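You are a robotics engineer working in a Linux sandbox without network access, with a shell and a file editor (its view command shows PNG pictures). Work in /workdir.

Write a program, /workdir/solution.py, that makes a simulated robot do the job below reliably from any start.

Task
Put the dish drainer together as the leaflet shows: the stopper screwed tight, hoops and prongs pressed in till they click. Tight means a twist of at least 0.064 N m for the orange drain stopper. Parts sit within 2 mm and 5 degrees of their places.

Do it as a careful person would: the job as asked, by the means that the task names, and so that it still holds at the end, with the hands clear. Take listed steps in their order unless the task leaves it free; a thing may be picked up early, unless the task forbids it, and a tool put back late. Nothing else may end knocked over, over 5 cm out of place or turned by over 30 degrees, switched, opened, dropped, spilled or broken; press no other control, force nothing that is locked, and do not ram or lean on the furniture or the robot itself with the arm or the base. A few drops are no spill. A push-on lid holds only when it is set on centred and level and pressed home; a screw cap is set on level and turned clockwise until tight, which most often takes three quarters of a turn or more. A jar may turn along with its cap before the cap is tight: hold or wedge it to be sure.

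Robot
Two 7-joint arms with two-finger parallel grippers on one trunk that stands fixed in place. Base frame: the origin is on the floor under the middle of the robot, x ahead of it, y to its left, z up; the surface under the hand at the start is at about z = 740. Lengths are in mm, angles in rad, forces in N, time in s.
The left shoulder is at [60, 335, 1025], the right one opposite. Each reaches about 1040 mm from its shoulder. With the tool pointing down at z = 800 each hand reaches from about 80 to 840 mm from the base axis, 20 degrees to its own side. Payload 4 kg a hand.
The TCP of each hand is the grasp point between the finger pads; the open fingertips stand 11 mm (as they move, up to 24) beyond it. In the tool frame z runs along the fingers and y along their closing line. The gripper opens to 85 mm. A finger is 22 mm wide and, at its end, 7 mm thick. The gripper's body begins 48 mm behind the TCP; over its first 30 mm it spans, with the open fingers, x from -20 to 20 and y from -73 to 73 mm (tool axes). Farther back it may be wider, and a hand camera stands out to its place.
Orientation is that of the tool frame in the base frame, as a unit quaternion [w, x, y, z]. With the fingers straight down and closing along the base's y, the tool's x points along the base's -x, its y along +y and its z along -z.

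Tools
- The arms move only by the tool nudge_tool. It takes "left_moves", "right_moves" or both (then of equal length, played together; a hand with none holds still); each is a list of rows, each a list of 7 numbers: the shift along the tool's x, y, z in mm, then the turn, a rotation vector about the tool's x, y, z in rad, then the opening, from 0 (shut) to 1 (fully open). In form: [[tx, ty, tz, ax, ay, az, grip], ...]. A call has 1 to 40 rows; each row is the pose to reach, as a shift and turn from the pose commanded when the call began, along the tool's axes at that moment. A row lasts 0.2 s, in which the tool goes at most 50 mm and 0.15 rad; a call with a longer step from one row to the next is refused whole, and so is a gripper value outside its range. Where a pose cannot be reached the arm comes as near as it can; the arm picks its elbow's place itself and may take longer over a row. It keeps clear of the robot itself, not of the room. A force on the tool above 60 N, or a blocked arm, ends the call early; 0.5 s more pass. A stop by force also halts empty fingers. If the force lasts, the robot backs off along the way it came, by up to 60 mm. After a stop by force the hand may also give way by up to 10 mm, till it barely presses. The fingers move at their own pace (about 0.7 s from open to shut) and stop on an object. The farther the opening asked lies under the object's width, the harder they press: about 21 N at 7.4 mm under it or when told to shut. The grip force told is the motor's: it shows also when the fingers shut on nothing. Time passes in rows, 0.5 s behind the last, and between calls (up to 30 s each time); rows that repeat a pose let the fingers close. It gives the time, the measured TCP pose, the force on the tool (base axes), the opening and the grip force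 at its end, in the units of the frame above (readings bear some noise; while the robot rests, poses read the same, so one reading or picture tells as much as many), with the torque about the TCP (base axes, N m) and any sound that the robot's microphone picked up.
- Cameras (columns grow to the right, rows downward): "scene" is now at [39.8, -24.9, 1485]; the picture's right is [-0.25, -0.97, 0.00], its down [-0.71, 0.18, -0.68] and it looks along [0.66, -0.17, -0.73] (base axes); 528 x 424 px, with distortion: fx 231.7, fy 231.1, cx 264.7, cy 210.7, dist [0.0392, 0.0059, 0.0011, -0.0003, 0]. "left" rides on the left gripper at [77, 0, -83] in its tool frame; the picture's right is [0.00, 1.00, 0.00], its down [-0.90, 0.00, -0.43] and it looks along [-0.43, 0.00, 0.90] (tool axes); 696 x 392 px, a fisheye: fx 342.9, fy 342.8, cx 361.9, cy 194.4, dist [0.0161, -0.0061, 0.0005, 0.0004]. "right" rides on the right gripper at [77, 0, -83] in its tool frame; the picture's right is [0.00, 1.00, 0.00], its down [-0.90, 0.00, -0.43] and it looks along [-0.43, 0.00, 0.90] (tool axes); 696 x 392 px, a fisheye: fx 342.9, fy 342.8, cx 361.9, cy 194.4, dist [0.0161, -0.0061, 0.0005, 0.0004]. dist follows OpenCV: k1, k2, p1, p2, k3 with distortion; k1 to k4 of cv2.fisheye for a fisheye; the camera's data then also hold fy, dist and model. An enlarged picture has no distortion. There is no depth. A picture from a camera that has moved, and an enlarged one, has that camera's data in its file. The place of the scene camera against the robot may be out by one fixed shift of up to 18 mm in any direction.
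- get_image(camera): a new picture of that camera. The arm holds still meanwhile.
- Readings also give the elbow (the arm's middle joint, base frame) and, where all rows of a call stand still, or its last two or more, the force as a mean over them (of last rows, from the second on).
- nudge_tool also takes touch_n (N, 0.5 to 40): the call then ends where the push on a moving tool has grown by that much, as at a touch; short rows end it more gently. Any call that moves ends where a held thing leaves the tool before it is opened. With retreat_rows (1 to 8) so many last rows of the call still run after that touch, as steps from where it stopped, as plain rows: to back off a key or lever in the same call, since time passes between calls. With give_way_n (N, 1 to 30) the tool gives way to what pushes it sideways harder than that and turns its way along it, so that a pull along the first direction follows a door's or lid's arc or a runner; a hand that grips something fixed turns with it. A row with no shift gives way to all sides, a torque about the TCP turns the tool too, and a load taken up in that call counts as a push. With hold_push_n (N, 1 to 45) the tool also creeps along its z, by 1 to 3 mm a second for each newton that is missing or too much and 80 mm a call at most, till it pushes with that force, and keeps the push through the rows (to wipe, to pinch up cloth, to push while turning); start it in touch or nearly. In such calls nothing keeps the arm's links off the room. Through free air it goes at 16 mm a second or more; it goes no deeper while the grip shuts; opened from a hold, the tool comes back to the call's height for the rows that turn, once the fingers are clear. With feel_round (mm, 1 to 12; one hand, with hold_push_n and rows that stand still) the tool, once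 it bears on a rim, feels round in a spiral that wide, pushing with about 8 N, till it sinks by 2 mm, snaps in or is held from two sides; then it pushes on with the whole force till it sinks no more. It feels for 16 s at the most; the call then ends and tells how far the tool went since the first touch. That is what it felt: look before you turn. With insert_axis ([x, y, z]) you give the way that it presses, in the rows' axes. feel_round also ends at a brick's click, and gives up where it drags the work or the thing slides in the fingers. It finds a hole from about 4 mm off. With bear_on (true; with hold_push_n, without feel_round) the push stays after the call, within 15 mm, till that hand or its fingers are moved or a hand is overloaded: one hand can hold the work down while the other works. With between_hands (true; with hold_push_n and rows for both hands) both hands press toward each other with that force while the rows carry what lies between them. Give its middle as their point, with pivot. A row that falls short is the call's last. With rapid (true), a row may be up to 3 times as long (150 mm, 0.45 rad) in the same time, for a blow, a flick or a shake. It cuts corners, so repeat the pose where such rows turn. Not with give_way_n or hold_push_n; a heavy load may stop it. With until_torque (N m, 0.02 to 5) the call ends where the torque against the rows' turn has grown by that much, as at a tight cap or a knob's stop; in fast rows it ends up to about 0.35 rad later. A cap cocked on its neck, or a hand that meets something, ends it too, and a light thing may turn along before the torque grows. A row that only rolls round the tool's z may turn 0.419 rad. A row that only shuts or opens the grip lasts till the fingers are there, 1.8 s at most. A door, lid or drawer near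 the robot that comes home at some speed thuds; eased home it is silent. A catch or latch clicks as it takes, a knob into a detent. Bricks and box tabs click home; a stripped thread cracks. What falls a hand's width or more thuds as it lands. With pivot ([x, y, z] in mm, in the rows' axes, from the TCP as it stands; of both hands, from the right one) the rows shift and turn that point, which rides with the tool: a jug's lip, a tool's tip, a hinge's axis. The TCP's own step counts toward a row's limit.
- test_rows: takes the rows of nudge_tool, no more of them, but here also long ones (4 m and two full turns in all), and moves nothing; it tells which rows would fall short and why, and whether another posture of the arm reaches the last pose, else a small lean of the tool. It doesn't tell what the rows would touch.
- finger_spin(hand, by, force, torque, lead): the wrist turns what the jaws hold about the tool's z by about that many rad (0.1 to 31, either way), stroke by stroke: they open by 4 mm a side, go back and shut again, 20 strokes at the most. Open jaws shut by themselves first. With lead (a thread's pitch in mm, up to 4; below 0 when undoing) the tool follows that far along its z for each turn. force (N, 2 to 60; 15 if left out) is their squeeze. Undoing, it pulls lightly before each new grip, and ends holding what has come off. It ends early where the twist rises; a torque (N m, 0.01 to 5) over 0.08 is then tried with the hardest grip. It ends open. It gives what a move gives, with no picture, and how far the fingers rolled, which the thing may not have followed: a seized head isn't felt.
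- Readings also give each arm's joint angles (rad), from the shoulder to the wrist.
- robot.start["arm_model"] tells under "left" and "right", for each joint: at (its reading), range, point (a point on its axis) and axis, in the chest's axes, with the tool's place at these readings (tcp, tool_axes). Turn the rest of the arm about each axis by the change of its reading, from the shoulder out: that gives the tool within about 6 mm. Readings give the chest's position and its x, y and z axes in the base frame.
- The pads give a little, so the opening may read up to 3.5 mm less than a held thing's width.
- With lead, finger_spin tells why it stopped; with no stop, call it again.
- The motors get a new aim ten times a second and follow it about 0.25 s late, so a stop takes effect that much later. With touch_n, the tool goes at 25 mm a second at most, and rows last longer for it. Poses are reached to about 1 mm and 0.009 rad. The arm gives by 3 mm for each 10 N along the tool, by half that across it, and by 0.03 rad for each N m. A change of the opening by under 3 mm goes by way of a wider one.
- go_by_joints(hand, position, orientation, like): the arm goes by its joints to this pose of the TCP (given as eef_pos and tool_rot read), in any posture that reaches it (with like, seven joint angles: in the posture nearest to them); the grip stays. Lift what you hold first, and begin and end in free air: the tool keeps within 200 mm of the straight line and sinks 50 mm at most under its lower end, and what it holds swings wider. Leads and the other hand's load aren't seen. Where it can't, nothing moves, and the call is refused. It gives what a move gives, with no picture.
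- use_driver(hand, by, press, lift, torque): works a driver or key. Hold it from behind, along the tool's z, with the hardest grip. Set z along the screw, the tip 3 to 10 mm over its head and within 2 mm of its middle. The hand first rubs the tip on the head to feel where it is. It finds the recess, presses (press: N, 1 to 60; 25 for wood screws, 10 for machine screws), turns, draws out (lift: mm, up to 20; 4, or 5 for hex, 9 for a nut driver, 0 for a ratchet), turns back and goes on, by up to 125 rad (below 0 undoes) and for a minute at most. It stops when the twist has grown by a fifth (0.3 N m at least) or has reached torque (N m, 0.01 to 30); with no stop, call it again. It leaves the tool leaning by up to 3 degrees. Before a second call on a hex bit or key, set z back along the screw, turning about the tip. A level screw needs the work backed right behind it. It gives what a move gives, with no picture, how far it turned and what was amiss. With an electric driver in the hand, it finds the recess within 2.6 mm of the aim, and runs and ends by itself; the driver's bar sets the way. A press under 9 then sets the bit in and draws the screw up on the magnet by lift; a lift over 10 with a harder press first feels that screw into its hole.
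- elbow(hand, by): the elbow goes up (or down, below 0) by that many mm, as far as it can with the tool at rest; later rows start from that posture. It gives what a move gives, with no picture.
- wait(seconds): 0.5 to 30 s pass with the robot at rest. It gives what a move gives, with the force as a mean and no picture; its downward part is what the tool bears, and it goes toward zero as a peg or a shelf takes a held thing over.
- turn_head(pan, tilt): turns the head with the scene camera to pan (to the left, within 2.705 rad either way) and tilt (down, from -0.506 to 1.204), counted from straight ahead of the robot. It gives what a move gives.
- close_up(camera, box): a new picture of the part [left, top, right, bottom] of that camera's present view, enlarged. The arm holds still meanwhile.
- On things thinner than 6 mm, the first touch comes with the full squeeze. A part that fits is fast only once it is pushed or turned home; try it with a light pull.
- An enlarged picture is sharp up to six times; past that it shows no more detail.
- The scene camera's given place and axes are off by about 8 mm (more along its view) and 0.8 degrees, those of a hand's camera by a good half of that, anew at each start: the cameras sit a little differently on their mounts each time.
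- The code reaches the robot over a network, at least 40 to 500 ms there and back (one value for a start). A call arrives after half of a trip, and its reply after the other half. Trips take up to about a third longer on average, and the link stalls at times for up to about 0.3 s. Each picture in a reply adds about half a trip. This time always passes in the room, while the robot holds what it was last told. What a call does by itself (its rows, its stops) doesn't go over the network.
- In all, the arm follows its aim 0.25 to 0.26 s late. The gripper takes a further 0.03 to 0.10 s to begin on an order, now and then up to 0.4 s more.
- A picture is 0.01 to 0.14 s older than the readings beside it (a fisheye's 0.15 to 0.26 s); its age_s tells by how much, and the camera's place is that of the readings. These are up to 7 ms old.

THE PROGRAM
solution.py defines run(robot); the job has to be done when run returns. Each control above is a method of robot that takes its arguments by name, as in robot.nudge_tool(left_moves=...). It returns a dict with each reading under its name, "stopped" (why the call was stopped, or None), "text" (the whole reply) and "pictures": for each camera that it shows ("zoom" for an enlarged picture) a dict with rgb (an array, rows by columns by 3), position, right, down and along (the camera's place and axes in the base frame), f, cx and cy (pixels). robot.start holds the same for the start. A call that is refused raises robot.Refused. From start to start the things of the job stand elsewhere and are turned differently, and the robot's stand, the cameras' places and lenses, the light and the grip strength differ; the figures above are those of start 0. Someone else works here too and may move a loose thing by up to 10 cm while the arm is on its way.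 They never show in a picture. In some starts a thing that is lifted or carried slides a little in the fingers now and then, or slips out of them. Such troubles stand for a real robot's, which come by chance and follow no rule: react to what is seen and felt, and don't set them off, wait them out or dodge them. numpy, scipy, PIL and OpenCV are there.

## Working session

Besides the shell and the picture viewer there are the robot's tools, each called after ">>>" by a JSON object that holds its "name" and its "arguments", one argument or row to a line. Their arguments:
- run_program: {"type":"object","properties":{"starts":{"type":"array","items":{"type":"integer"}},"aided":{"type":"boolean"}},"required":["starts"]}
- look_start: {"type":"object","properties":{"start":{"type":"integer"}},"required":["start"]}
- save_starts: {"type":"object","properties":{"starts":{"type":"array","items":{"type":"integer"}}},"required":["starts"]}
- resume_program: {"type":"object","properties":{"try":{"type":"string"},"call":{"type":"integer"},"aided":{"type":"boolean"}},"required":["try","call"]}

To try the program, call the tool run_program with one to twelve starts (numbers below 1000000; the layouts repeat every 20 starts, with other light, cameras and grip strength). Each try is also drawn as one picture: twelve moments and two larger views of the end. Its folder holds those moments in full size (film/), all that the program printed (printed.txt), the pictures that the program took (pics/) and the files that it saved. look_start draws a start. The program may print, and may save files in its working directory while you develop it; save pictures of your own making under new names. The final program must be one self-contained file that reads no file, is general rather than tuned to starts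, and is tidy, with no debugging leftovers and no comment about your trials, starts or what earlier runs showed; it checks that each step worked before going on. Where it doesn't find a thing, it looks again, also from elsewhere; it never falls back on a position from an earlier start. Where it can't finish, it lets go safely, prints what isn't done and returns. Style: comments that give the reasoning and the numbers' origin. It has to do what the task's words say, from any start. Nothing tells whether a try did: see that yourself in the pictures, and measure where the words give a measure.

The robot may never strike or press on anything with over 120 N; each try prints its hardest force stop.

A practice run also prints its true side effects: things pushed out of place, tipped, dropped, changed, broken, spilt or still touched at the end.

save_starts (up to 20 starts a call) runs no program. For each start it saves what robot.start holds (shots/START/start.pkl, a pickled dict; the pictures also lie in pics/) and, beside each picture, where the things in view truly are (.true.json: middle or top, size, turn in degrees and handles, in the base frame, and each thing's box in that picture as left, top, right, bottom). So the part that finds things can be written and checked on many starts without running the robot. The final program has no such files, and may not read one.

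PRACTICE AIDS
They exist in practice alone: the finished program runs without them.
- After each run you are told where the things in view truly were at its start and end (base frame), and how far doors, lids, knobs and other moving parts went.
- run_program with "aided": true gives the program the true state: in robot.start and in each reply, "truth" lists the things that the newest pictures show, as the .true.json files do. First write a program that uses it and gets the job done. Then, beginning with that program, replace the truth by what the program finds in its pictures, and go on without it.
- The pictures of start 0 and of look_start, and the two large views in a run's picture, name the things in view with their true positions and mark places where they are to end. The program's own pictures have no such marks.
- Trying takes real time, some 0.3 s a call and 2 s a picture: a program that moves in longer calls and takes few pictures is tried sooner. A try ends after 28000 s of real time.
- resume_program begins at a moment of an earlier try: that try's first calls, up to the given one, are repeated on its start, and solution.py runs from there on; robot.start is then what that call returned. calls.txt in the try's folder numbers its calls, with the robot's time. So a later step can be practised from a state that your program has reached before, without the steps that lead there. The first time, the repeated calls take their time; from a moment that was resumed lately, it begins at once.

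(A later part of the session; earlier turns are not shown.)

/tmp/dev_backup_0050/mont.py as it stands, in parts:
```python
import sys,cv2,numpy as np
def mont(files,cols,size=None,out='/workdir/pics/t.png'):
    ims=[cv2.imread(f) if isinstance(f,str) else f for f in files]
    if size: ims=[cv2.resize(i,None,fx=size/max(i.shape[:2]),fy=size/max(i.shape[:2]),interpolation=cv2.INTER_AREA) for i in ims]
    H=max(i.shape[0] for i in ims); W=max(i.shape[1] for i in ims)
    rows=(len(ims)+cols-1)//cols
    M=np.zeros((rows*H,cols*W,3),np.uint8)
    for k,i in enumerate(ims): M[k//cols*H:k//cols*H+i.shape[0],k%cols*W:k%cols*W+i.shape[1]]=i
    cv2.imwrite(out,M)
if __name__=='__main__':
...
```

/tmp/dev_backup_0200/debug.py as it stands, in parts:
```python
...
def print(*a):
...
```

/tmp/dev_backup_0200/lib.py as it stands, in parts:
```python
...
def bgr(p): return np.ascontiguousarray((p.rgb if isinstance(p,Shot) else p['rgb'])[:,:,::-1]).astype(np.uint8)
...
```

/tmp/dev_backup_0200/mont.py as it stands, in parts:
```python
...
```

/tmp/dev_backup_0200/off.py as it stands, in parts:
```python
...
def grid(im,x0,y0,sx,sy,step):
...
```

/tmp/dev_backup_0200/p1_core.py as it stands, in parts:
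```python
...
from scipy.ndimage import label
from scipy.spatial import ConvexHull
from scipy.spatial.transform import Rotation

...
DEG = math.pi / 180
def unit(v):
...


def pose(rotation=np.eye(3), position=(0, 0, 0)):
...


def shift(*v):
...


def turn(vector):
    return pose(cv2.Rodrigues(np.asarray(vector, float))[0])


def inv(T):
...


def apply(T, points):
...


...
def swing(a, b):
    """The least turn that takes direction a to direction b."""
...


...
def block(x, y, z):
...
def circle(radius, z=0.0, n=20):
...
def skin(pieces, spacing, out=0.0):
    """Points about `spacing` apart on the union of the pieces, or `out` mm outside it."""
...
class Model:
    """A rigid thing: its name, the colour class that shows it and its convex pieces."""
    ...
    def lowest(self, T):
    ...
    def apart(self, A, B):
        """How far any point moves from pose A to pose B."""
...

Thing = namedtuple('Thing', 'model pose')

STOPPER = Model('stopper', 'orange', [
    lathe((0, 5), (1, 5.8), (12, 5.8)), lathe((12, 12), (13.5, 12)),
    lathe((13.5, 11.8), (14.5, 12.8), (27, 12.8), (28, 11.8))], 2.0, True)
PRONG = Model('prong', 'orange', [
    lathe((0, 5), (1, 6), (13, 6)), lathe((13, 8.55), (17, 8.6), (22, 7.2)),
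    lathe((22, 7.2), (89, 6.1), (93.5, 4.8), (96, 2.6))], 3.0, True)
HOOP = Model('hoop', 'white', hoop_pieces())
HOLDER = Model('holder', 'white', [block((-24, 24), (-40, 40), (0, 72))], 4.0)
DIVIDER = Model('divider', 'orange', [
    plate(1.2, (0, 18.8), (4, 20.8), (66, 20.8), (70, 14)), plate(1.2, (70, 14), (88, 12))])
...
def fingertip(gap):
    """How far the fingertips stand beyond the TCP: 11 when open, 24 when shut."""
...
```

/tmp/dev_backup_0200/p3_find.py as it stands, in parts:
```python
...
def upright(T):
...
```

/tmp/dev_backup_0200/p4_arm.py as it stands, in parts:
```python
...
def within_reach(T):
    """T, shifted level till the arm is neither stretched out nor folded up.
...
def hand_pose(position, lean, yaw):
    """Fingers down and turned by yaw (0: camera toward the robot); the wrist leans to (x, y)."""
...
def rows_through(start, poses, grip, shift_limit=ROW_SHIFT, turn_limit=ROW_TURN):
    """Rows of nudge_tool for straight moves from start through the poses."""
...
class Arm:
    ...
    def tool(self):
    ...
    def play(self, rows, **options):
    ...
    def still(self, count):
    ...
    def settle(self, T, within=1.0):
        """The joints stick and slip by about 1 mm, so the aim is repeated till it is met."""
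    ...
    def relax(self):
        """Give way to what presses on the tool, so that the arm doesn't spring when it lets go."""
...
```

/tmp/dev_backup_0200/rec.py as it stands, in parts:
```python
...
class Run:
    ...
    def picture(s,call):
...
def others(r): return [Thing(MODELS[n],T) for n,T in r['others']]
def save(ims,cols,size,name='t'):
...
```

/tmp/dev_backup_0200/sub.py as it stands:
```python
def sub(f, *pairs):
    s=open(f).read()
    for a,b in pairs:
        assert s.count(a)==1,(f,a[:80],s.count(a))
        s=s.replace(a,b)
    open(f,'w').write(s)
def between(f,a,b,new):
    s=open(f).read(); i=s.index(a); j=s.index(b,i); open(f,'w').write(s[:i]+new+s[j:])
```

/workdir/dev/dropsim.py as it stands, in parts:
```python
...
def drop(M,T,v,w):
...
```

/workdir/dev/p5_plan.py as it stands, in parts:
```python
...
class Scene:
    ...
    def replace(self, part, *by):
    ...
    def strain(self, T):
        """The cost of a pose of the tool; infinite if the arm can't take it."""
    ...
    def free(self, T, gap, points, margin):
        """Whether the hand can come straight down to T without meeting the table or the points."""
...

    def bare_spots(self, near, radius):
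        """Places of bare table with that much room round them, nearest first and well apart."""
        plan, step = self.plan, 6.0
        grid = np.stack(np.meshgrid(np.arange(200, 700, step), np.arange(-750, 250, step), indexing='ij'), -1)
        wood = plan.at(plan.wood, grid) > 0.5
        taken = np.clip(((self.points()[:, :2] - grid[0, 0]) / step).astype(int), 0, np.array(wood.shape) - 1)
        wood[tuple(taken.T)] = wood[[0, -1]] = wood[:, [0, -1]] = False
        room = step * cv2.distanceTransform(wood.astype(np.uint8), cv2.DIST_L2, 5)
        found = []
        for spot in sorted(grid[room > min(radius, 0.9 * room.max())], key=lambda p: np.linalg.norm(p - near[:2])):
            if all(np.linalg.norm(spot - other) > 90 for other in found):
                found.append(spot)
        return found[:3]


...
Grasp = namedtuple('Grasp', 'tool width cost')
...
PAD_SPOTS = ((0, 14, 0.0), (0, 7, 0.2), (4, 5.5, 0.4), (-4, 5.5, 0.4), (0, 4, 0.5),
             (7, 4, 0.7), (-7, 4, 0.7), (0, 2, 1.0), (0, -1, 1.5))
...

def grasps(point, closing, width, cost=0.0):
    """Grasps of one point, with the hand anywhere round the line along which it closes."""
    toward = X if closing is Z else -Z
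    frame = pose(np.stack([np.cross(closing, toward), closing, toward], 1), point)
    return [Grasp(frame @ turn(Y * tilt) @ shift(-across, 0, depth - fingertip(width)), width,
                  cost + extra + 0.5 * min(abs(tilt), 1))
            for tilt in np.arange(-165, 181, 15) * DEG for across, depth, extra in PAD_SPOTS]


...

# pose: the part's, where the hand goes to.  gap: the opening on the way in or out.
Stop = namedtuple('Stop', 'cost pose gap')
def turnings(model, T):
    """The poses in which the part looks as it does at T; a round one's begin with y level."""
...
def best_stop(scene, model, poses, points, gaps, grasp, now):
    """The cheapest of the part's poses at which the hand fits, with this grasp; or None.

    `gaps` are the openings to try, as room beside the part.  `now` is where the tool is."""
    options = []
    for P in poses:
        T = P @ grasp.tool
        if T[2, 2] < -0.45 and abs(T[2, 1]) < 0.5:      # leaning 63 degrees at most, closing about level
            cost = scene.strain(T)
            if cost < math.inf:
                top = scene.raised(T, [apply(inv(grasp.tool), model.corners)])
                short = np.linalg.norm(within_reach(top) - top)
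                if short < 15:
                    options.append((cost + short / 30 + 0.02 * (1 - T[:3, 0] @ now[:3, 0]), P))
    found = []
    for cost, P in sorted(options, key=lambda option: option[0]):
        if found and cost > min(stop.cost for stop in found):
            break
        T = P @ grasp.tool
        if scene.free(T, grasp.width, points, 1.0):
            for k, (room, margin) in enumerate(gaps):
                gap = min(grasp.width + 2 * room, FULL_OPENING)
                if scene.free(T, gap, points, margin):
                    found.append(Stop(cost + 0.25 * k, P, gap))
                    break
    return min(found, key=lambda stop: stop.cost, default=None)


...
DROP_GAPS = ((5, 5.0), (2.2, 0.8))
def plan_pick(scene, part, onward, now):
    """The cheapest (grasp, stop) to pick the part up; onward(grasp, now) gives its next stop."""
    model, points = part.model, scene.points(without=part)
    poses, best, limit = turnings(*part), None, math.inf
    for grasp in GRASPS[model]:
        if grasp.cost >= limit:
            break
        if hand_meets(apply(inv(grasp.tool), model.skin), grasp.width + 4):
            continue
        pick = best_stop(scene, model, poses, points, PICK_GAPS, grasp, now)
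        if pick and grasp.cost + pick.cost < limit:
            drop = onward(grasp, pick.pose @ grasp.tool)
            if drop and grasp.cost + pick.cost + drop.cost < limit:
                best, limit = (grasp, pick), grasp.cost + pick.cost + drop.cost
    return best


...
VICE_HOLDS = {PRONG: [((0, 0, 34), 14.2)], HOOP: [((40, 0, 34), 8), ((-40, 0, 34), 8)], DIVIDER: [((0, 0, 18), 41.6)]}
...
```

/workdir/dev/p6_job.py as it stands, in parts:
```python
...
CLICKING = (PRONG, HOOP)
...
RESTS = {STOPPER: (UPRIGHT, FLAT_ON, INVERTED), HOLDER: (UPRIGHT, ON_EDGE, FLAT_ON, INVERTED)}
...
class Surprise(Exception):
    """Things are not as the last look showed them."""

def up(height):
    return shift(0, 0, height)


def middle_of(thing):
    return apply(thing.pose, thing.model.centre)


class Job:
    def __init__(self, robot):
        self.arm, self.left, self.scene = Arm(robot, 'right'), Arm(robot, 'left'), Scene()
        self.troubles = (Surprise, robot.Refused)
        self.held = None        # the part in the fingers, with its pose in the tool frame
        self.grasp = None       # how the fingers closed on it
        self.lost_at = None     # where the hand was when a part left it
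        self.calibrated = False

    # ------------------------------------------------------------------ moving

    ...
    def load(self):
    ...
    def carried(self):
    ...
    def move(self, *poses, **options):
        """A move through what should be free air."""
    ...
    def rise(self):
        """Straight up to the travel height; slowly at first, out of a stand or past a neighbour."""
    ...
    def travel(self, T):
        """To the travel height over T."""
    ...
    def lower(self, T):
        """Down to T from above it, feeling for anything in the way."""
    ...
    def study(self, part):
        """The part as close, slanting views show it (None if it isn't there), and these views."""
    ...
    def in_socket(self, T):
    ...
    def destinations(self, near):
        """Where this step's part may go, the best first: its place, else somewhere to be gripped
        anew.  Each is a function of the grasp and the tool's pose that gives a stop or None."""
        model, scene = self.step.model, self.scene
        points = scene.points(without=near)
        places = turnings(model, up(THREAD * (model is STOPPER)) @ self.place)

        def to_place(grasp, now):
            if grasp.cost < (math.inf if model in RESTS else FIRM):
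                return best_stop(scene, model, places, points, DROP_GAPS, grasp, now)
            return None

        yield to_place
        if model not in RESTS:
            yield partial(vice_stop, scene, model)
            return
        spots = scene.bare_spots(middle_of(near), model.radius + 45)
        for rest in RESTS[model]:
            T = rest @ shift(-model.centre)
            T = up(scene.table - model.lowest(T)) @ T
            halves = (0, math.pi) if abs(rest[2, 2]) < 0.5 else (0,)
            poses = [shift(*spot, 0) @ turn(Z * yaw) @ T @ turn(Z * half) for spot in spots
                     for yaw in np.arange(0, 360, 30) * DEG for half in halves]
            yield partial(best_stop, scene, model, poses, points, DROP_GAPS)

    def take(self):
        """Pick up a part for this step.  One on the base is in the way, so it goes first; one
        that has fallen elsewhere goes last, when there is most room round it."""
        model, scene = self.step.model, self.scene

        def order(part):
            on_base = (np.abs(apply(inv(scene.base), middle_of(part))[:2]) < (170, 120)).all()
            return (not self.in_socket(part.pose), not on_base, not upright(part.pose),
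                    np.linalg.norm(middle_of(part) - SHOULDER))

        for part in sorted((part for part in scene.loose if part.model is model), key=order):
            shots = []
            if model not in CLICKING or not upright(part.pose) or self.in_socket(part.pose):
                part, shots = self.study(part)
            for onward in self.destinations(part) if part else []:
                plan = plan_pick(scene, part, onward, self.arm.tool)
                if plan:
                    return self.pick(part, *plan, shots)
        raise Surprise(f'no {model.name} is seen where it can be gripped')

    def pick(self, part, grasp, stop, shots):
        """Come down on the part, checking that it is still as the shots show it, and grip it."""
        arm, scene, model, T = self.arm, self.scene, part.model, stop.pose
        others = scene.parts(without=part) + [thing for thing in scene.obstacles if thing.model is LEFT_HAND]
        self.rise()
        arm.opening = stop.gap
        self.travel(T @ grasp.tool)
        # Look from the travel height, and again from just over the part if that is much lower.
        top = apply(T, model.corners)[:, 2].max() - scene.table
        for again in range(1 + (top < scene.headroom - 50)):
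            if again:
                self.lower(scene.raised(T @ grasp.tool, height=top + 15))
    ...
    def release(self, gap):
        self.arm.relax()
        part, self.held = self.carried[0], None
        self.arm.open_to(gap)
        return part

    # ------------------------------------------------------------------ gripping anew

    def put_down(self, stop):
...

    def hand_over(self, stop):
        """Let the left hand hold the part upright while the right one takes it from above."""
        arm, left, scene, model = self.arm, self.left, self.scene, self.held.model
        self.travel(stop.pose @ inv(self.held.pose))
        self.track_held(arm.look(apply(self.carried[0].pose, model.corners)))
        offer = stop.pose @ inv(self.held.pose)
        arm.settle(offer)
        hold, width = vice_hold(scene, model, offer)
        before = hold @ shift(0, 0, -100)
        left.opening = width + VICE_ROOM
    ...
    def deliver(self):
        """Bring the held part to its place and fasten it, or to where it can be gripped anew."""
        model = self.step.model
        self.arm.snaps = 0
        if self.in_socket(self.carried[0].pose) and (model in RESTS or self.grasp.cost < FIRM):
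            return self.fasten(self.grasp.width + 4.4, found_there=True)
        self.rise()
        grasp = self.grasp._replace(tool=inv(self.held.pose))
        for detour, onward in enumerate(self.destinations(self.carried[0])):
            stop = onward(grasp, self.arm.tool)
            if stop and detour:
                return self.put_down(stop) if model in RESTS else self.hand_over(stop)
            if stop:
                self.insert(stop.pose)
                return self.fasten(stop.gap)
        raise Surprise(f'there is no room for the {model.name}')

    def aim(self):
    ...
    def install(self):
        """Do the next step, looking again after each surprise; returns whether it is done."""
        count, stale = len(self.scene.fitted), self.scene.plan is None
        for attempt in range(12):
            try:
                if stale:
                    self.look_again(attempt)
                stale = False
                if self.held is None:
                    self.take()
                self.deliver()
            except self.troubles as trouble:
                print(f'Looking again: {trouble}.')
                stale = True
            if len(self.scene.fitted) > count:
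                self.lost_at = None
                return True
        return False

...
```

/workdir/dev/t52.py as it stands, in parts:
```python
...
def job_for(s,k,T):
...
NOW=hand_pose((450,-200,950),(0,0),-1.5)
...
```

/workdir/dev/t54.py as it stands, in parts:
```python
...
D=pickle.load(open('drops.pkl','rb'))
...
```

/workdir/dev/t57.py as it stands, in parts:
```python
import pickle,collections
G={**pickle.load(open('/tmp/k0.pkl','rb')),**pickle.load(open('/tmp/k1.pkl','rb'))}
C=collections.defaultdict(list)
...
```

```bash
cd /workdir/dev && python3 - <<'EOF'
from sub import *
between('p5_plan.py','def grasps(point, closing, width, cost=0.0):','# pose: the part\'s, where the hand goes to.','''def grasps(point, closing, width, cost=0.0, toward=-Z, tilts=range(-165, 181, 15)):
    """Grasps of one point, with the hand turned from `toward` about the line along which it closes."""
    side = unit(np.cross(closing, toward))
    frame = pose(np.stack([side, closing, np.cross(side, closing)], 1), point)
    turned = [(frame @ turn(Y * tilt * DEG), cost + 0.5 * min(abs(tilt * DEG), 1)) for tilt in tilts]
    return [Grasp(T @ shift(-across, 0, depth - fingertip(width)), width, cost + extra)
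            for T, cost in turned for across, depth, extra in PAD_SPOTS]


def endwise(point, width, cost):
    return grasps(point, Z, width, cost, X) + grasps(point, -Z, width, cost, X)


def by_cost(lists):
    return sorted(itertools.chain(*lists), key=lambda grasp: grasp.cost)


# The first point of each part is the one for a part that stands upright.
GRASPS = {model: by_cost(lists) for model, lists in {
    STOPPER: [grasps((0, 0, 20.5), Y, 25.5), grasps((0, 0, 5), Y, 11.6, 0.7), endwise((0, 0, 14), 28, 1.0)],
    PRONG: [grasps((0, 0, 74), Y, 13), grasps((0, 0, 63), Y, 13.3, 0.1), grasps((0, 0, 85), Y, 12.8, 0.7)],
    HOOP: [grasps((0, 0, 80), Y, 8), grasps((40, 0, 39), X, 8, 0.7), grasps((-40, 0, 39), X, 8, 0.7),
           endwise((0, 0, 80), 8, 0.9)],
    HOLDER: [grasps((0, 0, 59), X, 48), grasps((0, 0, 36), X, 48, 0.5), endwise((22.7, 0, 36), 72, 1.0)],
    DIVIDER: [grasps((0, 0, 87), Y, 2.4), grasps((0, 0, 52), X, 41.6, 0.7), grasps((0, 0, 80), X, 28, 1.5)],
}.items()}


def round_about(axis):
    return apply(swing(Z, axis), circle(1.0, n=12)[:6])


# A part that has fallen among others is fished out by whatever can be reached: by one of these
# points, with the width there and the lines along which the fingers may close.
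HANDLES = {
    STOPPER: [((0, 0, 20.5), 25.5, round_about(Z)), ((0, 0, 5), 11.6, round_about(Z))],
    PRONG: [((0, 0, z), width, round_about(Z))
            for z, width in ((2, 12), (16, 17), (34, 14), (48, 13.6), (63, 13.3), (77, 13), (90, 12))],
    HOOP: [((x, 0, z), 8, round_about(Z)) for x in (-40, 40) for z in (0, 27, 39, 51)]
    + [((x, 0, 80), 8, round_about(X)) for x in (-12, 0, 12)]
    + [((math.copysign(18, a) + 22 * math.sin(a), 0, 58 + 22 * math.cos(a)), 10,
        round_about((math.cos(a), 0, -math.sin(a)))) for a in (-1.3, -0.8, -0.3, 0.3, 0.8, 1.3)],
    HOLDER: [((0, y, z), 48, [X]) for y in (-28, 0, 28) for z in (12, 36, 60)]
    + [((x, y, 36), 72, [Z]) for x in (-20, 20) for y in (-28, 0, 28)]
    + [((x, y, 70), 2.5, [X]) for x in (-22.7, 22.7) for y in (-22, 22)]       # by a wall, from inside and out
    + [((0, y, 70), 2.5, [Y]) for y in (-38.7, 38.7)],
    DIVIDER: [((0, 0, z), 41.6, [X]) for z in (6, 20, 34, 48, 62)] + [((0, 0, 83), 27, [X])]
    + [((x, 0, z), 2.4, [Y]) for x, z in [(0, 2), (0, 86), *itertools.product((-19, 19), (8, 34, 58))]]}


def fishing_grasps(model, T):
    """Grasps of a part at T by its handles, from above.  None of them is firm."""
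    above = T[2, :3]
    return by_cost(grasps(point, way * line, width, 1 + abs(line @ above), -above, range(-45, 46, 15))
                   for point, width, lines in HANDLES[model] for line in lines if abs(line @ above) < 0.62
                   for way in (1, -1))


''')
sub('p5_plan.py',
('''        if T[2, 2] < -0.45 and abs(T[2, 1]) < 0.5:      # leaning 63 degrees at most, closing about level
''','''        if T[2, 2] < -0.45 and abs(T[2, 1]) < 0.62:     # leaning 63 degrees at most, closing about level
'''),
('''    """The cheapest (grasp, stop) to pick the part up; onward(grasp, now) gives its next stop."""
    model, points = part.model, scene.points(without=part)
    poses, best, limit = turnings(*part), None, math.inf
    for grasp in GRASPS[model]:
''','''    """The cheapest (grasp, stop) to pick the part up; onward(grasp, now) gives its next stop.

    With no onward, the part is only to be fished out."""
    model, points = part.model, scene.points(without=part)
    poses, choice = (turnings(*part), GRASPS[model]) if onward else ([part.pose], fishing_grasps(*part))
    best, limit = None, math.inf
    for grasp in choice:
'''),
('''            drop = onward(grasp, pick.pose @ grasp.tool)
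            if drop and grasp.cost + pick.cost + drop.cost < limit:
                best, limit = (grasp, pick), grasp.cost + pick.cost + drop.cost
    return best
''','''            drop = onward(grasp, pick.pose @ grasp.tool) if onward else pick._replace(cost=0)
            if drop and grasp.cost + pick.cost + drop.cost < limit:
                best, limit = (grasp, pick), grasp.cost + pick.cost + drop.cost
    return best


def plan_drag(scene, part, random):
    """For a part that no grasp can reach: a pose in which the shut fingers bear on its top, and
    the level stroke that drags it toward the open; or None."""
    points, own = scene.points(without=part), apply(part.pose, part.model.skin)
    neighbours = cKDTree(points[points[:, 2] > own[:, 2].min() + 2])

    def crowding(stroke):
        """How much of the part runs into things, less the room round it; with some chance in it."""
        distances = neighbours.query(own[::4] + np.multiply.outer((0.3, 0.6, 1), stroke)[:, None] + 2 * Z)[0]
        return 300 * (distances < 2.5).mean() - distances[-1].clip(max=50).mean() + random.normal(0, 1.5)

    tips, poses = block((-11, 11), (-7, 7), (fingertip(0),)), []
    for spot in random.choice(own, 3000):
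        T = hand_pose((0, 0, 0), random.normal(0, 0.35, 2), random.uniform(0, 2 * math.pi))
        edge = sorted(apply(T, tips), key=lambda corner: corner[2])[:2]
        top = own[np.linalg.norm(own[:, :2] - spot[:2], axis=1) < 3, 2].max()
        T = shift(np.r_[spot[:2], top] - np.mean(edge, 0)) @ T
        if scene.free(T, 0, points, 1.0) and scene.free(up(4) @ T, 0, own, 0.0):
            # Near its middle the part follows best.
            poses.append((scene.strain(T) + np.linalg.norm(spot - own.mean(0)) / 60, T))
    for stroke in sorted(np.vstack([circle(28, n=12), circle(15, n=12)]), key=crowding):
        for cost, T in sorted(poses, key=lambda option: option[0])[:150]:
            if cost < math.inf and all(scene.free(shift(s * stroke) @ T, 0, points, 1.0) for s in (0.5, 1)):
                return T, stroke
    return None
'''))
sub('p1_core.py',
('from scipy.spatial import ConvexHull\n','from scipy.spatial import ConvexHull, cKDTree\n'),
('''def turn(vector):
''','''def up(height):
    return shift(0, 0, height)


def turn(vector):
'''),
('''DIVIDER = Model('divider',''','''HOLDER.skin = HOLDER.skin[(HOLDER.skin[:, 2] < 71) | (abs(HOLDER.skin[:, :2]) > (21, 37)).any(1)]   # it is open
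DIVIDER = Model('divider','''))
sub('p6_job.py',
('''def up(height):
    return shift(0, 0, height)


''',''),
('''        if model not in RESTS:
            yield partial(vice_stop, scene, model)
            return
        spots = scene.bare_spots(middle_of(near), model.radius + 45)
        for rest in RESTS[model]:
            T = rest @ shift(-model.centre)
            T = up(scene.table - model.lowest(T)) @ T
            halves = (0, math.pi) if abs(rest[2, 2]) < 0.5 else (0,)
''','''        if model in VICE_HOLDS:
            yield partial(vice_stop, scene, model)
        spots = scene.bare_spots(middle_of(near), model.radius + 45)
        # Last of all it is laid aside just as it is, to come to rest by itself.
        for rest in RESTS.get(model, ()) + (pose(near.pose[:3, :3]),):
            T = rest @ shift(-model.centre)
            T = up(scene.table - model.lowest(T)) @ T
            halves = (0, math.pi) if abs(rest[2, 2]) < 1e-6 else (0,)
'''),
('''            for onward in self.destinations(part) if part else []:
                plan = plan_pick(scene, part, onward, self.arm.tool)
                if plan:
                    return self.pick(part, *plan, shots)
        raise Surprise(f'no {model.name} is seen where it can be gripped')
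''','''            for onward in (*self.destinations(part), None) if part else ():
                plan = plan_pick(scene, part, onward, self.arm.tool)
                if plan:
                    return self.pick(part, *plan, shots)
            # Every fourth time such a part is passed over, so that it can't hold up the others.
            plan = part and attempt % 4 < 3 and plan_drag(scene, part, self.random)
            if plan:
                return self.drag(*plan)
        raise Surprise(f'no {model.name} is seen where it can be gripped')

    def drag(self, T, stroke):
        """Bear lightly on a part with the shut fingers, and draw it along."""
        arm = self.arm
        self.rise()
        arm.opening = 0
        self.travel(T)
        self.lower(up(10) @ T)
        arm.settle(up(10) @ T)
        arm.move(up(-5) @ T, step=1.5, touch_n=2)
        rows = rows_through(arm.tool, [shift(stroke) @ arm.tool], 0, 2.5)
        arm.play(arm.still(3) + rows, hold_push_n=3)
        self.rise()
'''),
('''    def take(self):
''','''    def take(self, attempt):
'''),
('''                return self.put_down(stop) if model in RESTS else self.hand_over(stop)
''','''                return self.hand_over(stop) if detour == 1 and model in VICE_HOLDS else self.put_down(stop)
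'''),
('''                    self.take()
                self.deliver()
''','''                    self.take(attempt)
                if self.held:
                    self.deliver()
'''),
('''        self.calibrated = False
''','''        self.calibrated = False
        self.random = np.random.default_rng(0)
'''))
EOF
cat > t59.py <<'EOF'
from t54 import *
half=int(sys.argv[1]); out={}
G={**pickle.load(open('/tmp/k0.pkl','rb')),**pickle.load(open('/tmp/k1.pkl','rb'))}
for i,(m,w,r) in sorted(G.items()):
    if r=='plan' or i%2!=half: continue
    job,sc,part=job_for(*D[i]); t=time.process_time(); res=None; info=None
    for n,onward in enumerate((*job.destinations(part),None)):
        p=plan_pick(sc,part,onward,NOW)
        if p:
            res='dest%d'%n if onward else 'fish'; info=p
            if not onward:
                held=Thing(part.model,up(140)@part.pose); sc.replace(part)
                ok=[k for k,o in enumerate(job.destinations(held)) if o(p[0],held.pose@p[0].tool)]
                res+='->%s'%ok[:1]
            break
    if not res:
        info=plan_drag(sc,part,np.random.default_rng(0)); res=info and 'drag'
    out[i]=(m,res,time.process_time()-t,info and tuple(info[0]) if res!='drag' else info)
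    pickle.dump(out,open(f'/tmp/n{half}.pkl','wb'))
EOF
cat > t60.py <<'EOF'
import pickle,collections,numpy as np
G={**pickle.load(open('/tmp/n0.pkl','rb')),**pickle.load(open('/tmp/n1.pkl','rb'))}
C=collections.defaultdict(list)
for i,(m,res,t,_) in G.items(): C[m,str(res)].append((i,t))
for k in sorted(C): print(*k,len(C[k]),'t %.0f max %.0f'%(np.mean([t for _,t in C[k]]),max(t for _,t in C[k])),sorted(i for i,t in C[k])[:10])
print(len(G))
EOF
export OMP_NUM_THREADS=1 OPENBLAS_NUM_THREADS=1; (timeout 570 python3 t59.py 0 &); timeout 570 python3 t59.py 1; sleep 3; python3 t60.py
```

```text
divider None 1 t 2 max 2 [485]
divider dest1 1 t 1 max 1 [65]
divider dest2 17 t 1 max 1 [66, 135, 171, 173, 174, 207, 244, 279, 311, 452]
divider drag 14 t 3 max 3 [31, 32, 34, 67, 69, 172, 208, 275, 346, 450]
divider fish->[2] 10 t 1 max 2 [30, 68, 243, 310, 418, 451, 453, 488, 522, 555]
holder dest2 6 t 2 max 2 [274, 376, 518, 550, 551, 554]
holder dest3 1 t 2 max 2 [64]
holder drag 1 t 8 max 8 [168]
holder fish->[0] 2 t 4 max 5 [60, 411]
holder fish->[2] 1 t 4 max 4 [99]
holder fish->[3] 1 t 5 max 5 [169]
hoop dest1 3 t 1 max 1 [13, 157, 223]
hoop dest2 11 t 2 max 2 [87, 159, 164, 267, 364, 373, 443, 444, 504, 547]
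hoop drag 3 t 7 max 7 [19, 24, 53]
hoop fish->[1] 7 t 4 max 6 [123, 128, 300, 335, 438, 439, 479]
hoop fish->[2] 7 t 4 max 6 [18, 20, 23, 264, 338, 581, 617]
hoop fish->[] 1 t 2 max 2 [435]
prong drag 8 t 5 max 6 [46, 321, 465, 499, 534, 566, 569, 606]
prong fish->[1] 2 t 3 max 4 [80, 427]
prong fish->[2] 16 t 3 max 5 [150, 182, 185, 286, 324, 359, 361, 431, 460, 463]
prong fish->[] 1 t 4 max 4 [570]
114
```

```bash
cd /workdir/dev && python3 - <<'EOF'
from sub import *
sub('p6_job.py',
('''        if model in VICE_HOLDS:
            yield partial(vice_stop, scene, model)
        spots = scene.bare_spots(middle_of(near), model.radius + 45)
        # Last of all it is laid aside just as it is, to come to rest by itself.
        for rest in RESTS.get(model, ()) + (pose(near.pose[:3, :3]),):
            T = rest @ shift(-model.centre)
            T = up(scene.table - model.lowest(T)) @ T
            halves = (0, math.pi) if abs(rest[2, 2]) < 1e-6 else (0,)
            poses = [shift(*spot, 0) @ turn(Z * yaw) @ T @ turn(Z * half) for spot in spots
                     for yaw in np.arange(0, 360, 30) * DEG for half in halves]
            yield partial(best_stop, scene, model, poses, points, DROP_GAPS)
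''','''        if model in VICE_HOLDS:
            yield partial(vice_stop, scene, model)
        for rest in RESTS.get(model, ()):
            halves = (0, math.pi) if abs(rest[2, 2]) < 0.5 else (0,)
            poses = [T @ turn(Z * half) for T in scene.bare_poses(near, rest) for half in halves]
            yield partial(best_stop, scene, model, poses, points, DROP_GAPS)
'''),
('''                return self.hand_over(stop) if detour == 1 and model in VICE_HOLDS else self.put_down(stop)
''','''                return self.hand_over(stop) if model in VICE_HOLDS else self.put_down(stop)
'''),
('''        raise Surprise(f'there is no room for the {model.name}')
''','''        return self.lay_aside()
'''),
('''    def hand_over(self, stop):
''','''    def lay_aside(self):
        """Put the part on the bare table leaning just as it does, to come to rest by itself.
        Chance helps to choose the place, so that a second time it lies differently."""
        part, grasp = self.carried[0], inv(self.held.pose)
        T = min(self.scene.bare_poses(part, part.pose),
                key=lambda T: self.scene.strain(T @ grasp) + self.random.uniform(0, 0.2))
        self.put_down(Stop(0, T, self.grasp.width + 10))

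    def hand_over(self, stop):
'''),
('''        arm = self.arm
        if self.held:
            self.rise()
            for spot in self.scene.bare_spots(arm.tool[:3, 3], self.held.model.radius + 45)[:1]:
                self.travel(shift(*spot - arm.tool[:2, 3], 0) @ arm.tool)
            arm.move(up(self.scene.table - arm.tool[2, 3]) @ arm.tool, step=5, touch_n=3)
            self.release(self.grasp.width + 10)
        self.rise()
        self.move(within_reach(up(80) @ arm.tool))
''','''        self.arm.relax()
        if self.held:
            self.lay_aside()
        self.rise()
        self.move(within_reach(up(80) @ self.arm.tool))
'''))
sub('p5_plan.py',
('''    def bare_spots(self, near, radius):
        """Places of bare table with that much room round them, nearest first and well apart."""
        plan, step = self.plan, 6.0
''','''    def bare_poses(self, part, attitude):
        """Poses of the part in that attitude, turned any way, on three bare spots near it."""
        plan, step, model = self.plan, 6.0, part.model
'''),
('''        found = []
        for spot in sorted(grid[room > min(radius, 0.9 * room.max())], key=lambda p: np.linalg.norm(p - near[:2])):
            if all(np.linalg.norm(spot - other) > 90 for other in found):
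                found.append(spot)
        return found[:3]
''','''        roomy, spots = grid[room >= min(model.radius + 45, 0.9 * room.max())], []
        for spot in roomy[np.argsort(np.linalg.norm(roomy - middle_of(part)[:2], axis=1))]:
            if len(spots) < 3 and all(np.linalg.norm(spot - other) > 90 for other in spots):
                spots.append(spot)
        T = pose(attitude[:3, :3]) @ shift(-model.centre)
        return [shift(*spot, self.table - model.lowest(T)) @ turn(Z * yaw) @ T
                for spot in spots for yaw in np.arange(0, 360, 30) * DEG]
'''))
sub('p6_job.py',('''def middle_of(thing):
    return apply(thing.pose, thing.model.centre)


''',''))
sub('p1_core.py',('''Thing = namedtuple('Thing', 'model pose')

''','''Thing = namedtuple('Thing', 'model pose')


def middle_of(thing):
    return apply(thing.pose, thing.model.centre)


'''))
EOF
grep -n "plan div\|PRINT\|DROP" ../runs/018_start69/log.txt | cut -c1-190 | head -20; awk '/plan divider.*vice_stop/{n++} n>=1&&n<=3' ../runs/018_start69/log.txt | grep -A12 "plan divider.*vice_stop" | grep -v "get_i\|close\|==" | cut -c1-210 | head -36
```

```text
121:[ 133  245.4] plan divider [417.1, -572.1, 792.7] tilt 0.0 yaw -89.3 to_place 0.3s grasp [0.0, 0.0, 104.0] tilt 0 cost 0.20 pick 0.00 gap 18.4
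135:[ 146  266.9] DROP divider
138:[ 148  269.4] PRINT Looking again: the divider has left the fingers.
198:[ 223  386.8] plan divider [400.3, -509.6, 745.5] tilt 90.5 yaw -92.4 to_place 0.4s None
199:[ 223  386.8] plan divider [400.3, -509.6, 745.5] tilt 90.5 yaw -92.4 vice_stop 0.4s grasp [0.0, 22.8, 52.0] tilt 90 cost 2.70 pick 0.98 gap 46.0
210:[ 233  409.6] PRINT Looking again: the fingers did not close on the divider.
273:[ 309  505.5] PRINT Looking again: no divider is seen where it can be gripped.
349:[ 424  694.6] plan divider [407.4, -521.2, 746.9] tilt 89.8 yaw -89.0 to_place 0.4s None
350:[ 424  694.6] plan divider [407.4, -521.2, 746.9] tilt 89.8 yaw -89.0 vice_stop 0.4s grasp [0.0, 24.2, 80.0] tilt 90 cost 3.50 pick 0.79 gap 36
361:[ 434  716.2] PRINT Looking again: the fingers did not close on the divider.
435:[ 547  898.9] plan divider [412.1, -523.2, 747.1] tilt 89.4 yaw 91.7 to_place 0.4s None
436:[ 547  898.9] plan divider [412.1, -523.2, 747.1] tilt 89.4 yaw 91.7 vice_stop 0.4s grasp [0.0, 24.2, 80.0] tilt 90 cost 3.50 pick 0.79 gap 36
448:[ 557  922.2] PRINT Looking again: the divider has left the fingers.
537:[ 685 1109.1] plan divider [447.1, -511.0, 746.2] tilt 86.4 yaw -66.3 to_place 0.4s None
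538:[ 685 1109.1] plan divider [447.1, -511.0, 746.2] tilt 86.4 yaw -66.3 vice_stop 0.4s grasp [0.0, 24.2, 80.0] tilt 90 cost 3.50 pick 0.92 gap 32.4
549:[ 695 1131.8] PRINT Looking again: the fingers met something over the divider.
630:[ 815 1308.3] plan divider [447.1, -510.8, 746.3] tilt 86.4 yaw -66.2 to_place 0.4s None
631:[ 815 1308.3] plan divider [447.1, -510.8, 746.3] tilt 86.4 yaw -66.2 vice_stop 0.5s grasp [0.0, 24.2, 80.0] tilt 90 cost 3.50 pick 0.90 gap 32.4
640:[ 823 1324.3] PRINT Looking again: the fingers met something over the divider.
[ 223  386.8] plan divider [400.3, -509.6, 745.5] tilt 90.5 yaw -92.4 vice_stop 0.4s grasp [0.0, 22.8, 52.0] tilt 90 cost 2.70 pick 0.98 gap 46.0
[ 224  394.6]      nudge 23  R [393.2, -502.3, 894.0] tilt 13.2 yaw 177.8 F [0.1, 0.0, -0.6] gap 46.7 q [-0.3, 0.3, -0.0, 2.1, 0.4, 0.7, -0.0]  
[ 226  395.6]   fit divider pics [226] q 0.96 moved 1.0 [400.2, -510.0, 745.3] tilt 89.8 yaw -92.3  | err [-0.8, -1.0, -0.7] true tilt 91 yaw -92.0
[ 226  395.6]   fit divider pics [217, 220, 223, 226] q 0.87 moved 0.7 [400.4, -509.9, 745.9] tilt 90.1 yaw -92.3  | err [-0.6, -0.9, -0.1] true tilt 91 yaw -92.0
[ 227  400.8]      nudge 6 {'touch_n': 8} R [392.6, -503.3, 793.2] tilt 12.6 yaw 177.8 F [0.1, 0.1, -0.2] gap 46.7 q [-0.3, 0.6, 0.1, 2.2, 0.5, 0.4, -0.2]  
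[ 229  401.9]   fit divider pics [229] q 1.00 moved 0.6 [400.3, -510.2, 745.6] tilt 90.5 yaw -92.5  | err [-0.7, -1.2, -0.4] true tilt 91 yaw -92.0
[ 229  401.9]   fit divider pics [217, 220, 223, 226, 229] q 0.90 moved 0.4 [400.4, -510.0, 746.1] tilt 90.2 yaw -92.4  | err [-0.6, -1.0, 0.1] true tilt 91 yaw -92.0
[ 230  403.3]      nudge 2 {'touch_n': 8} R [394.2, -503.9, 782.0] tilt 12.6 yaw 177.8 F [-0.7, 0.4, 0.2] gap 46.7 q [-0.3, 0.6, 0.1, 2.2, 0.5, 0.4, -0.2]  
[ 231  405.6]      nudge 9 {'touch_n': 4} R [393.2, -503.1, 767.0] tilt 12.5 yaw 177.3 F [0.3, -0.1, 0.6] gap 46.7 q [-0.2, 0.6, 0.1, 2.2, 0.5, 0.3, -0.2] stopped in row 9: TOUCH; the commanded pose now lies on
[ 232  407.5]      nudge 2  R [395.5, -502.5, 773.2] tilt 13.3 yaw 177.3 F [-0.2, 2.6, 11.7] gap 16.0 q [-0.2, 0.6, 0.1, 2.2, 0.5, 0.3, -0.2]  
[ 233  409.6]      nudge 2  R [395.4, -502.8, 773.3] tilt 13.4 yaw 177.3 F [0.2, 0.5, 0.2] gap 46.5 q [-0.2, 0.6, 0.1, 2.2, 0.5, 0.3, -0.2]  
--
[ 424  694.6] plan divider [407.4, -521.2, 746.9] tilt 89.8 yaw -89.0 vice_stop 0.4s grasp [0.0, 24.2, 80.0] tilt 90 cost 3.50 pick 0.79 gap 36
[ 425  702.1]      nudge 22  R [371.1, -512.6, 894.2] tilt 17.8 yaw -179.0 F [-0.4, 0.7, 0.0] gap 36.1 q [-0.5, 0.3, -0.2, 2.1, 0.6, 0.7, -0.2]  
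[ 427  703.2]   fit divider pics [427] q 0.96 moved 1.6 [407.4, -521.4, 746.6] tilt 88.8 yaw -88.8  | err [-0.6, -0.4, -0.4] true tilt 90 yaw -89.0
[ 427  703.2]   fit divider pics [416, 419, 424, 427] q 0.82 moved 0.5 [407.4, -521.4, 747.2] tilt 89.7 yaw -89.1  | err [-0.6, -0.4, 0.2] true tilt 90 yaw -89.0
[ 428  708.1]      nudge 5 {'touch_n': 8} R [373.5, -513.7, 796.0] tilt 17.6 yaw -179.4 F [-0.5, 0.1, -0.6] gap 36.1 q [-0.3, 0.5, -0.1, 2.2, 0.9, 0.4, -0.5]  
[ 430  709.2]   fit divider pics [430] q 1.00 moved 1.1 [407.3, -521.7, 746.7] tilt 89.3 yaw -89.1  | err [-0.7, -0.7, -0.3] true tilt 90 yaw -89.0
[ 430  709.2]   fit divider pics [416, 419, 424, 427, 430] q 0.85 moved 0.3 [407.5, -521.5, 747.4] tilt 89.7 yaw -89.1  | err [-0.5, -0.5, 0.4] true tilt 90 yaw -89.0
[ 431  710.6]      nudge 2 {'touch_n': 8} R [373.3, -514.1, 783.5] tilt 17.2 yaw -179.0 F [-0.2, -0.8, 0.5] gap 36.1 q [-0.3, 0.6, -0.0, 2.3, 0.9, 0.4, -0.6]  
[ 432  712.8]      nudge 8 {'touch_n': 4} R [372.3, -513.2, 768.7] tilt 17.5 yaw -179.3 F [-0.5, -1.0, 0.7] gap 36.1 q [-0.2, 0.6, 0.1, 2.3, 1.0, 0.3, -0.7] stopped in row 8: TOUCH; the commanded pose now lies 
[ 433  714.0]      nudge 2  R [372.9, -511.6, 772.8] tilt 17.9 yaw -179.2 F [-0.4, 4.0, 8.9] gap 9.5 q [-0.2, 0.6, 0.1, 2.3, 1.0, 0.3, -0.7]  
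[ 434  716.2]      nudge 2  R [372.8, -511.2, 775.8] tilt 18.1 yaw -179.2 F [0.1, -0.8, -0.1] gap 36.0 q [-0.2, 0.6, 0.1, 2.3, 1.0, 0.3, -0.7]  
--
[ 547  898.9] plan divider [412.1, -523.2, 747.1] tilt 89.4 yaw 91.7 vice_stop 0.4s grasp [0.0, 24.2, 80.0] tilt 90 cost 3.50 pick 0.79 gap 36
[ 548  907.7]      nudge 29  R [375.7, -515.8, 894.8] tilt 18.3 yaw -178.6 F [0.2, -0.5, 0.2] gap 36.3 q [-0.2, 0.3, 0.1, 2.1, 0.4, 0.7, -0.0]  
[ 550  908.8]   fit divider pics [550] q 0.97 moved 1.6 [412.4, -523.3, 746.7] tilt 88.6 yaw -88.5  | err [-0.6, -0.3, -1.3] true tilt 90 yaw -89.0
[ 550  908.8]   fit divider pics [537, 542, 547, 550] q 0.79 moved 0.6 [412.2, -523.3, 747.2] tilt 89.6 yaw -88.8  | err [-0.8, -0.3, -0.8] true tilt 90 yaw -89.0
[ 551  913.7]      nudge 5 {'touch_n': 8} R [377.6, -514.5, 796.3] tilt 17.4 yaw -178.7 F [0.3, 0.3, 0.0] gap 36.3 q [-0.1, 0.5, 0.2, 2.2, 0.6, 0.3, -0.2]  
[ 553  914.8]   fit divider pics [553] q 0.99 moved 0.4 [412.1, -523.4, 747.2] tilt 89.8 yaw -89.0  | err [-0.9, -0.4, -0.8] true tilt 90 yaw -89.0
[ 553  914.8]   fit divider pics [537, 542, 547, 550, 553] q 0.85 moved 0.3 [412.2, -523.4, 747.3] tilt 89.7 yaw -88.9  | err [-0.8, -0.4, -0.7] true tilt 90 yaw -89.0
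[ 554  916.2]      nudge 2 {'touch_n': 8} R [377.2, -516.3, 784.0] tilt 17.8 yaw -178.7 F [0.8, -0.4, 0.2] gap 36.3 q [-0.1, 0.6, 0.3, 2.2, 0.6, 0.3, -0.2]  
[ 555  918.6]      nudge 9 {'touch_n': 4} R [378.0, -517.0, 768.9] tilt 17.8 yaw -178.7 F [-0.9, 0.1, 0.7] gap 36.3 q [-0.1, 0.6, 0.3, 2.3, 0.6, 0.2, -0.2] stopped in row 9: TOUCH; the commanded pose now lies o
[ 556  919.8]      nudge 2  R [378.0, -516.8, 769.3] tilt 17.8 yaw -178.7 F [0.0, 0.5, 1.3] gap 27.2 q [-0.1, 0.6, 0.3, 2.3, 0.6, 0.2, -0.2]  
[ 557  922.2]      nudge 10  R [378.7, -518.2, 877.7] tilt 17.8 yaw -178.7 F [-1.2, 0.4, 1.6] gap 0.1 q [-0.2, 0.3, 0.1, 2.2, 0.5, 0.6, -0.0] stopped in row 10: the held thing left the tool 
[ 557  922.2] PRINT Looking again: the divider has left the fingers.
```

```bash
cd /workdir/dev && cat > t61.py <<'EOF'
from rec import *
R=Run(sys.argv[1]); save([bgr(R.picture(int(c))) for c in sys.argv[3:]],min(len(sys.argv)-3,3),int(sys.argv[2]))
EOF
python3 t61.py 018_start69 400 217 220 229 419 430 553
```

```text
(no output)
```

View /workdir/pics/t.png

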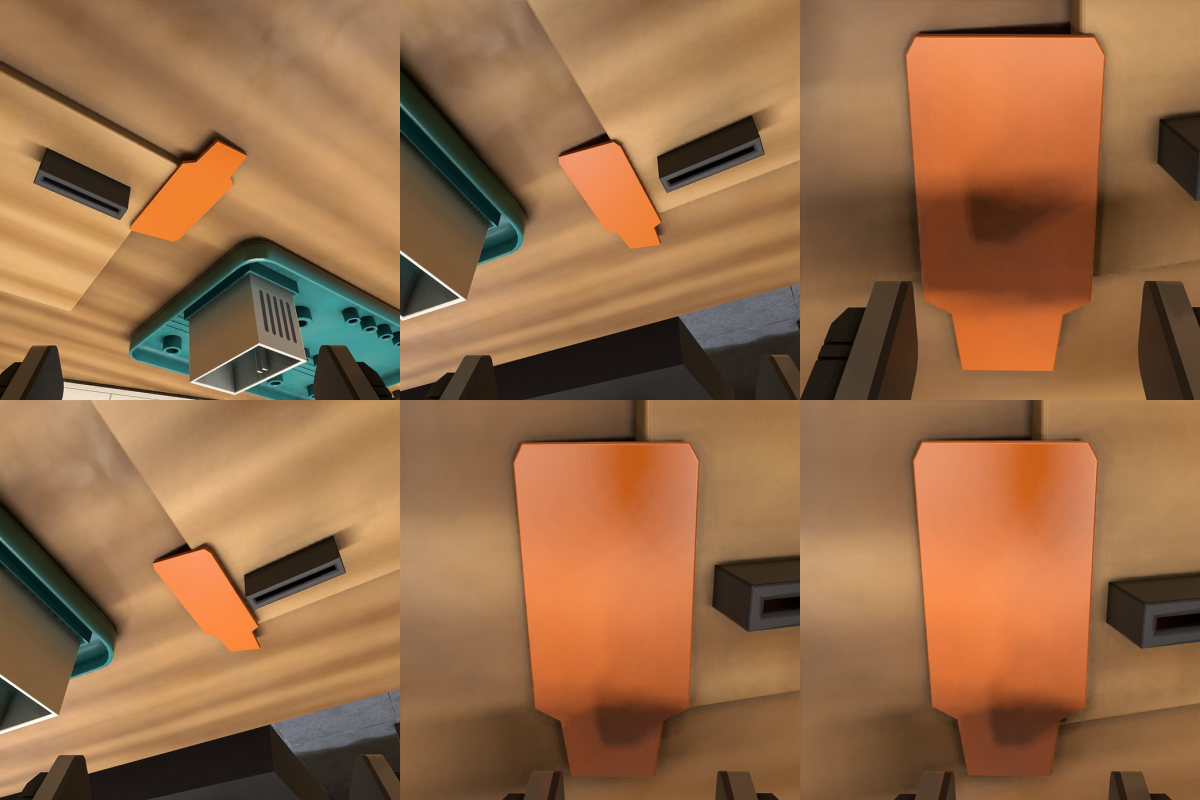

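```bash
cd /workdir/dev && python3 - <<'EOF'
from sub import *
sub('p5_plan.py',
(''', grasps((0, 0, 52), X, 41.6, 0.7), grasps((0, 0, 80), X, 28, 1.5)],''',''', grasps((0, 0, 52), X, 41.6, 0.7)],'''),
(''' for z in (6, 20, 34, 48, 62)] + [((0, 0, 83), 27, [X])]''',''' for z in (10, 22, 34, 46, 58)]'''))
between('p6_job.py','''        for part in sorted((part for part in scene.loose if part.model is model), key=order):''','''    def drag(self, T, stroke):''',
'''        for part in sorted((part for part in scene.loose if part.model is model), key=order):
            shots = []
            if model not in CLICKING or not upright(part.pose) or self.in_socket(part.pose):
                part, shots = self.study(part)
            if part is None:
                continue
            # One that has just escaped the fingers is first moved, or it would do so again.
            if self.fumbled and not upright(part.pose) and self.drag(part):
                return
            for onward in (*self.destinations(part), None):
                plan = plan_pick(scene, part, onward, self.arm.tool)
                if plan:
                    self.fumbled = True     # till it is lifted
                    self.pick(part, *plan, shots)
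                    return
            # Every fourth time such a part is passed over, so that it can't hold up the others.
            if attempt % 4 < 3 and self.drag(part):
                return
        raise Surprise(f'no {model.name} is seen where it can be gripped')

''')
between('p6_job.py','''    def drag(self, T, stroke):''','''    def pick(self, part, grasp, stop, shots):''',
'''    def drag(self, part):
        """Bear lightly on the part with the shut fingers and draw it along; False if it can't be reached."""
        arm, plan = self.arm, plan_drag(self.scene, part, self.random)
        if plan is None:
            return False
        T, stroke = plan
        self.rise()
        arm.opening, self.fumbled = 0, False
        self.travel(T)
        self.lower(up(10) @ T)
        arm.settle(up(10) @ T)
        arm.move(up(-5) @ T, step=1.5, touch_n=2)
        arm.play(arm.still(3) + rows_through(arm.tool, [shift(stroke) @ arm.tool], 0, 2.5), hold_push_n=3)
        self.rise()
        return True

''')
sub('p6_job.py',
('''        self.calibrated = False
''','''        self.fumbled = False    # whether the last pick failed
        self.calibrated = False
'''),
('''        self.rise()
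        grasp = self.grasp._replace(tool=inv(self.held.pose))
''','''        self.rise()
        self.fumbled = False
        grasp = self.grasp._replace(tool=inv(self.held.pose))
'''),
('for attempt in range(12):','for attempt in range(16):'))
EOF
cd .. ; grep -n "stopped\|PRINT" runs/018_start70/log.txt | grep -v TOUCH | cut -c1-260 | tail; grep "nudge" runs/018_start70/log.txt | python3 -c "
import sys,re
for l in sys.stdin:
    m=re.search(r'F (\[.*?\])',l); f=eval(m[1])
    if max(map(abs,f))>2.5 and 'gap 85' in l: print(l[:200].rstrip())"; grep -i leaflet runs/018_start70/*.txt | cut -c1-100 | head -3; tail -3 runs/018_start70/log.txt | cut -c1-200; grep nudge runs/018_start70/log.txt | tail -2 | cut -c1-200; python3 truth.py | awk '/--- 10 /,/--- 11 /' | grep -i "leaflet\|base"
```

```text
75:[  82  182.8] PRINT Looking again: the hoop has left the fingers.
133:[ 153  328.9] PRINT Looking again: no hoop is seen where it can be gripped.
289:[ 309  674.4] PRINT Looking again: the hoop has left the fingers.
439:[ 460  985.5] PRINT Looking again: the hoop has left the fingers.
501:[ 537 1139.7] PRINT Looking again: no hoop is seen where it can be gripped.
571:[ 622 1312.4] PRINT Looking again: no hoop is seen where it can be gripped.
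[ 620 1311.0]      nudge 19  R [719.8, -130.8, 900.1] tilt 25.7 yaw 80.8 F [-1.4, -0.5, 2.7] gap 85.4 q [0.2, 0.9, 0.2, 0.9, -0.7, 1.2, -1.6]
KeyError: 'time'

[ 622 1312.4] END
[ 617 1304.3]      nudge 18  R [707.9, -80.6, 907.8] tilt 1.9 yaw -158.7 F [-1.1, 0.2, -0.2] gap 85.0 q [0.4, 1.1, 0.1, 0.5, -0.1, 1.5, 0.0]  
[ 620 1311.0]      nudge 19  R [719.8, -130.8, 900.1] tilt 25.7 yaw 80.8 F [-1.4, -0.5, 2.7] gap 85.4 q [0.2, 0.9, 0.2, 0.9, -0.7, 1.2, -1.6]  
   1 teal drainer base [497.0, -270.0, 751.0] [300.0, 200.0, 22.0] 169.0 0
   1 dish drainer leaflet [780.0, -250.0, 873.0] [420.0, 193.0, 265.0] -90.0 0
```

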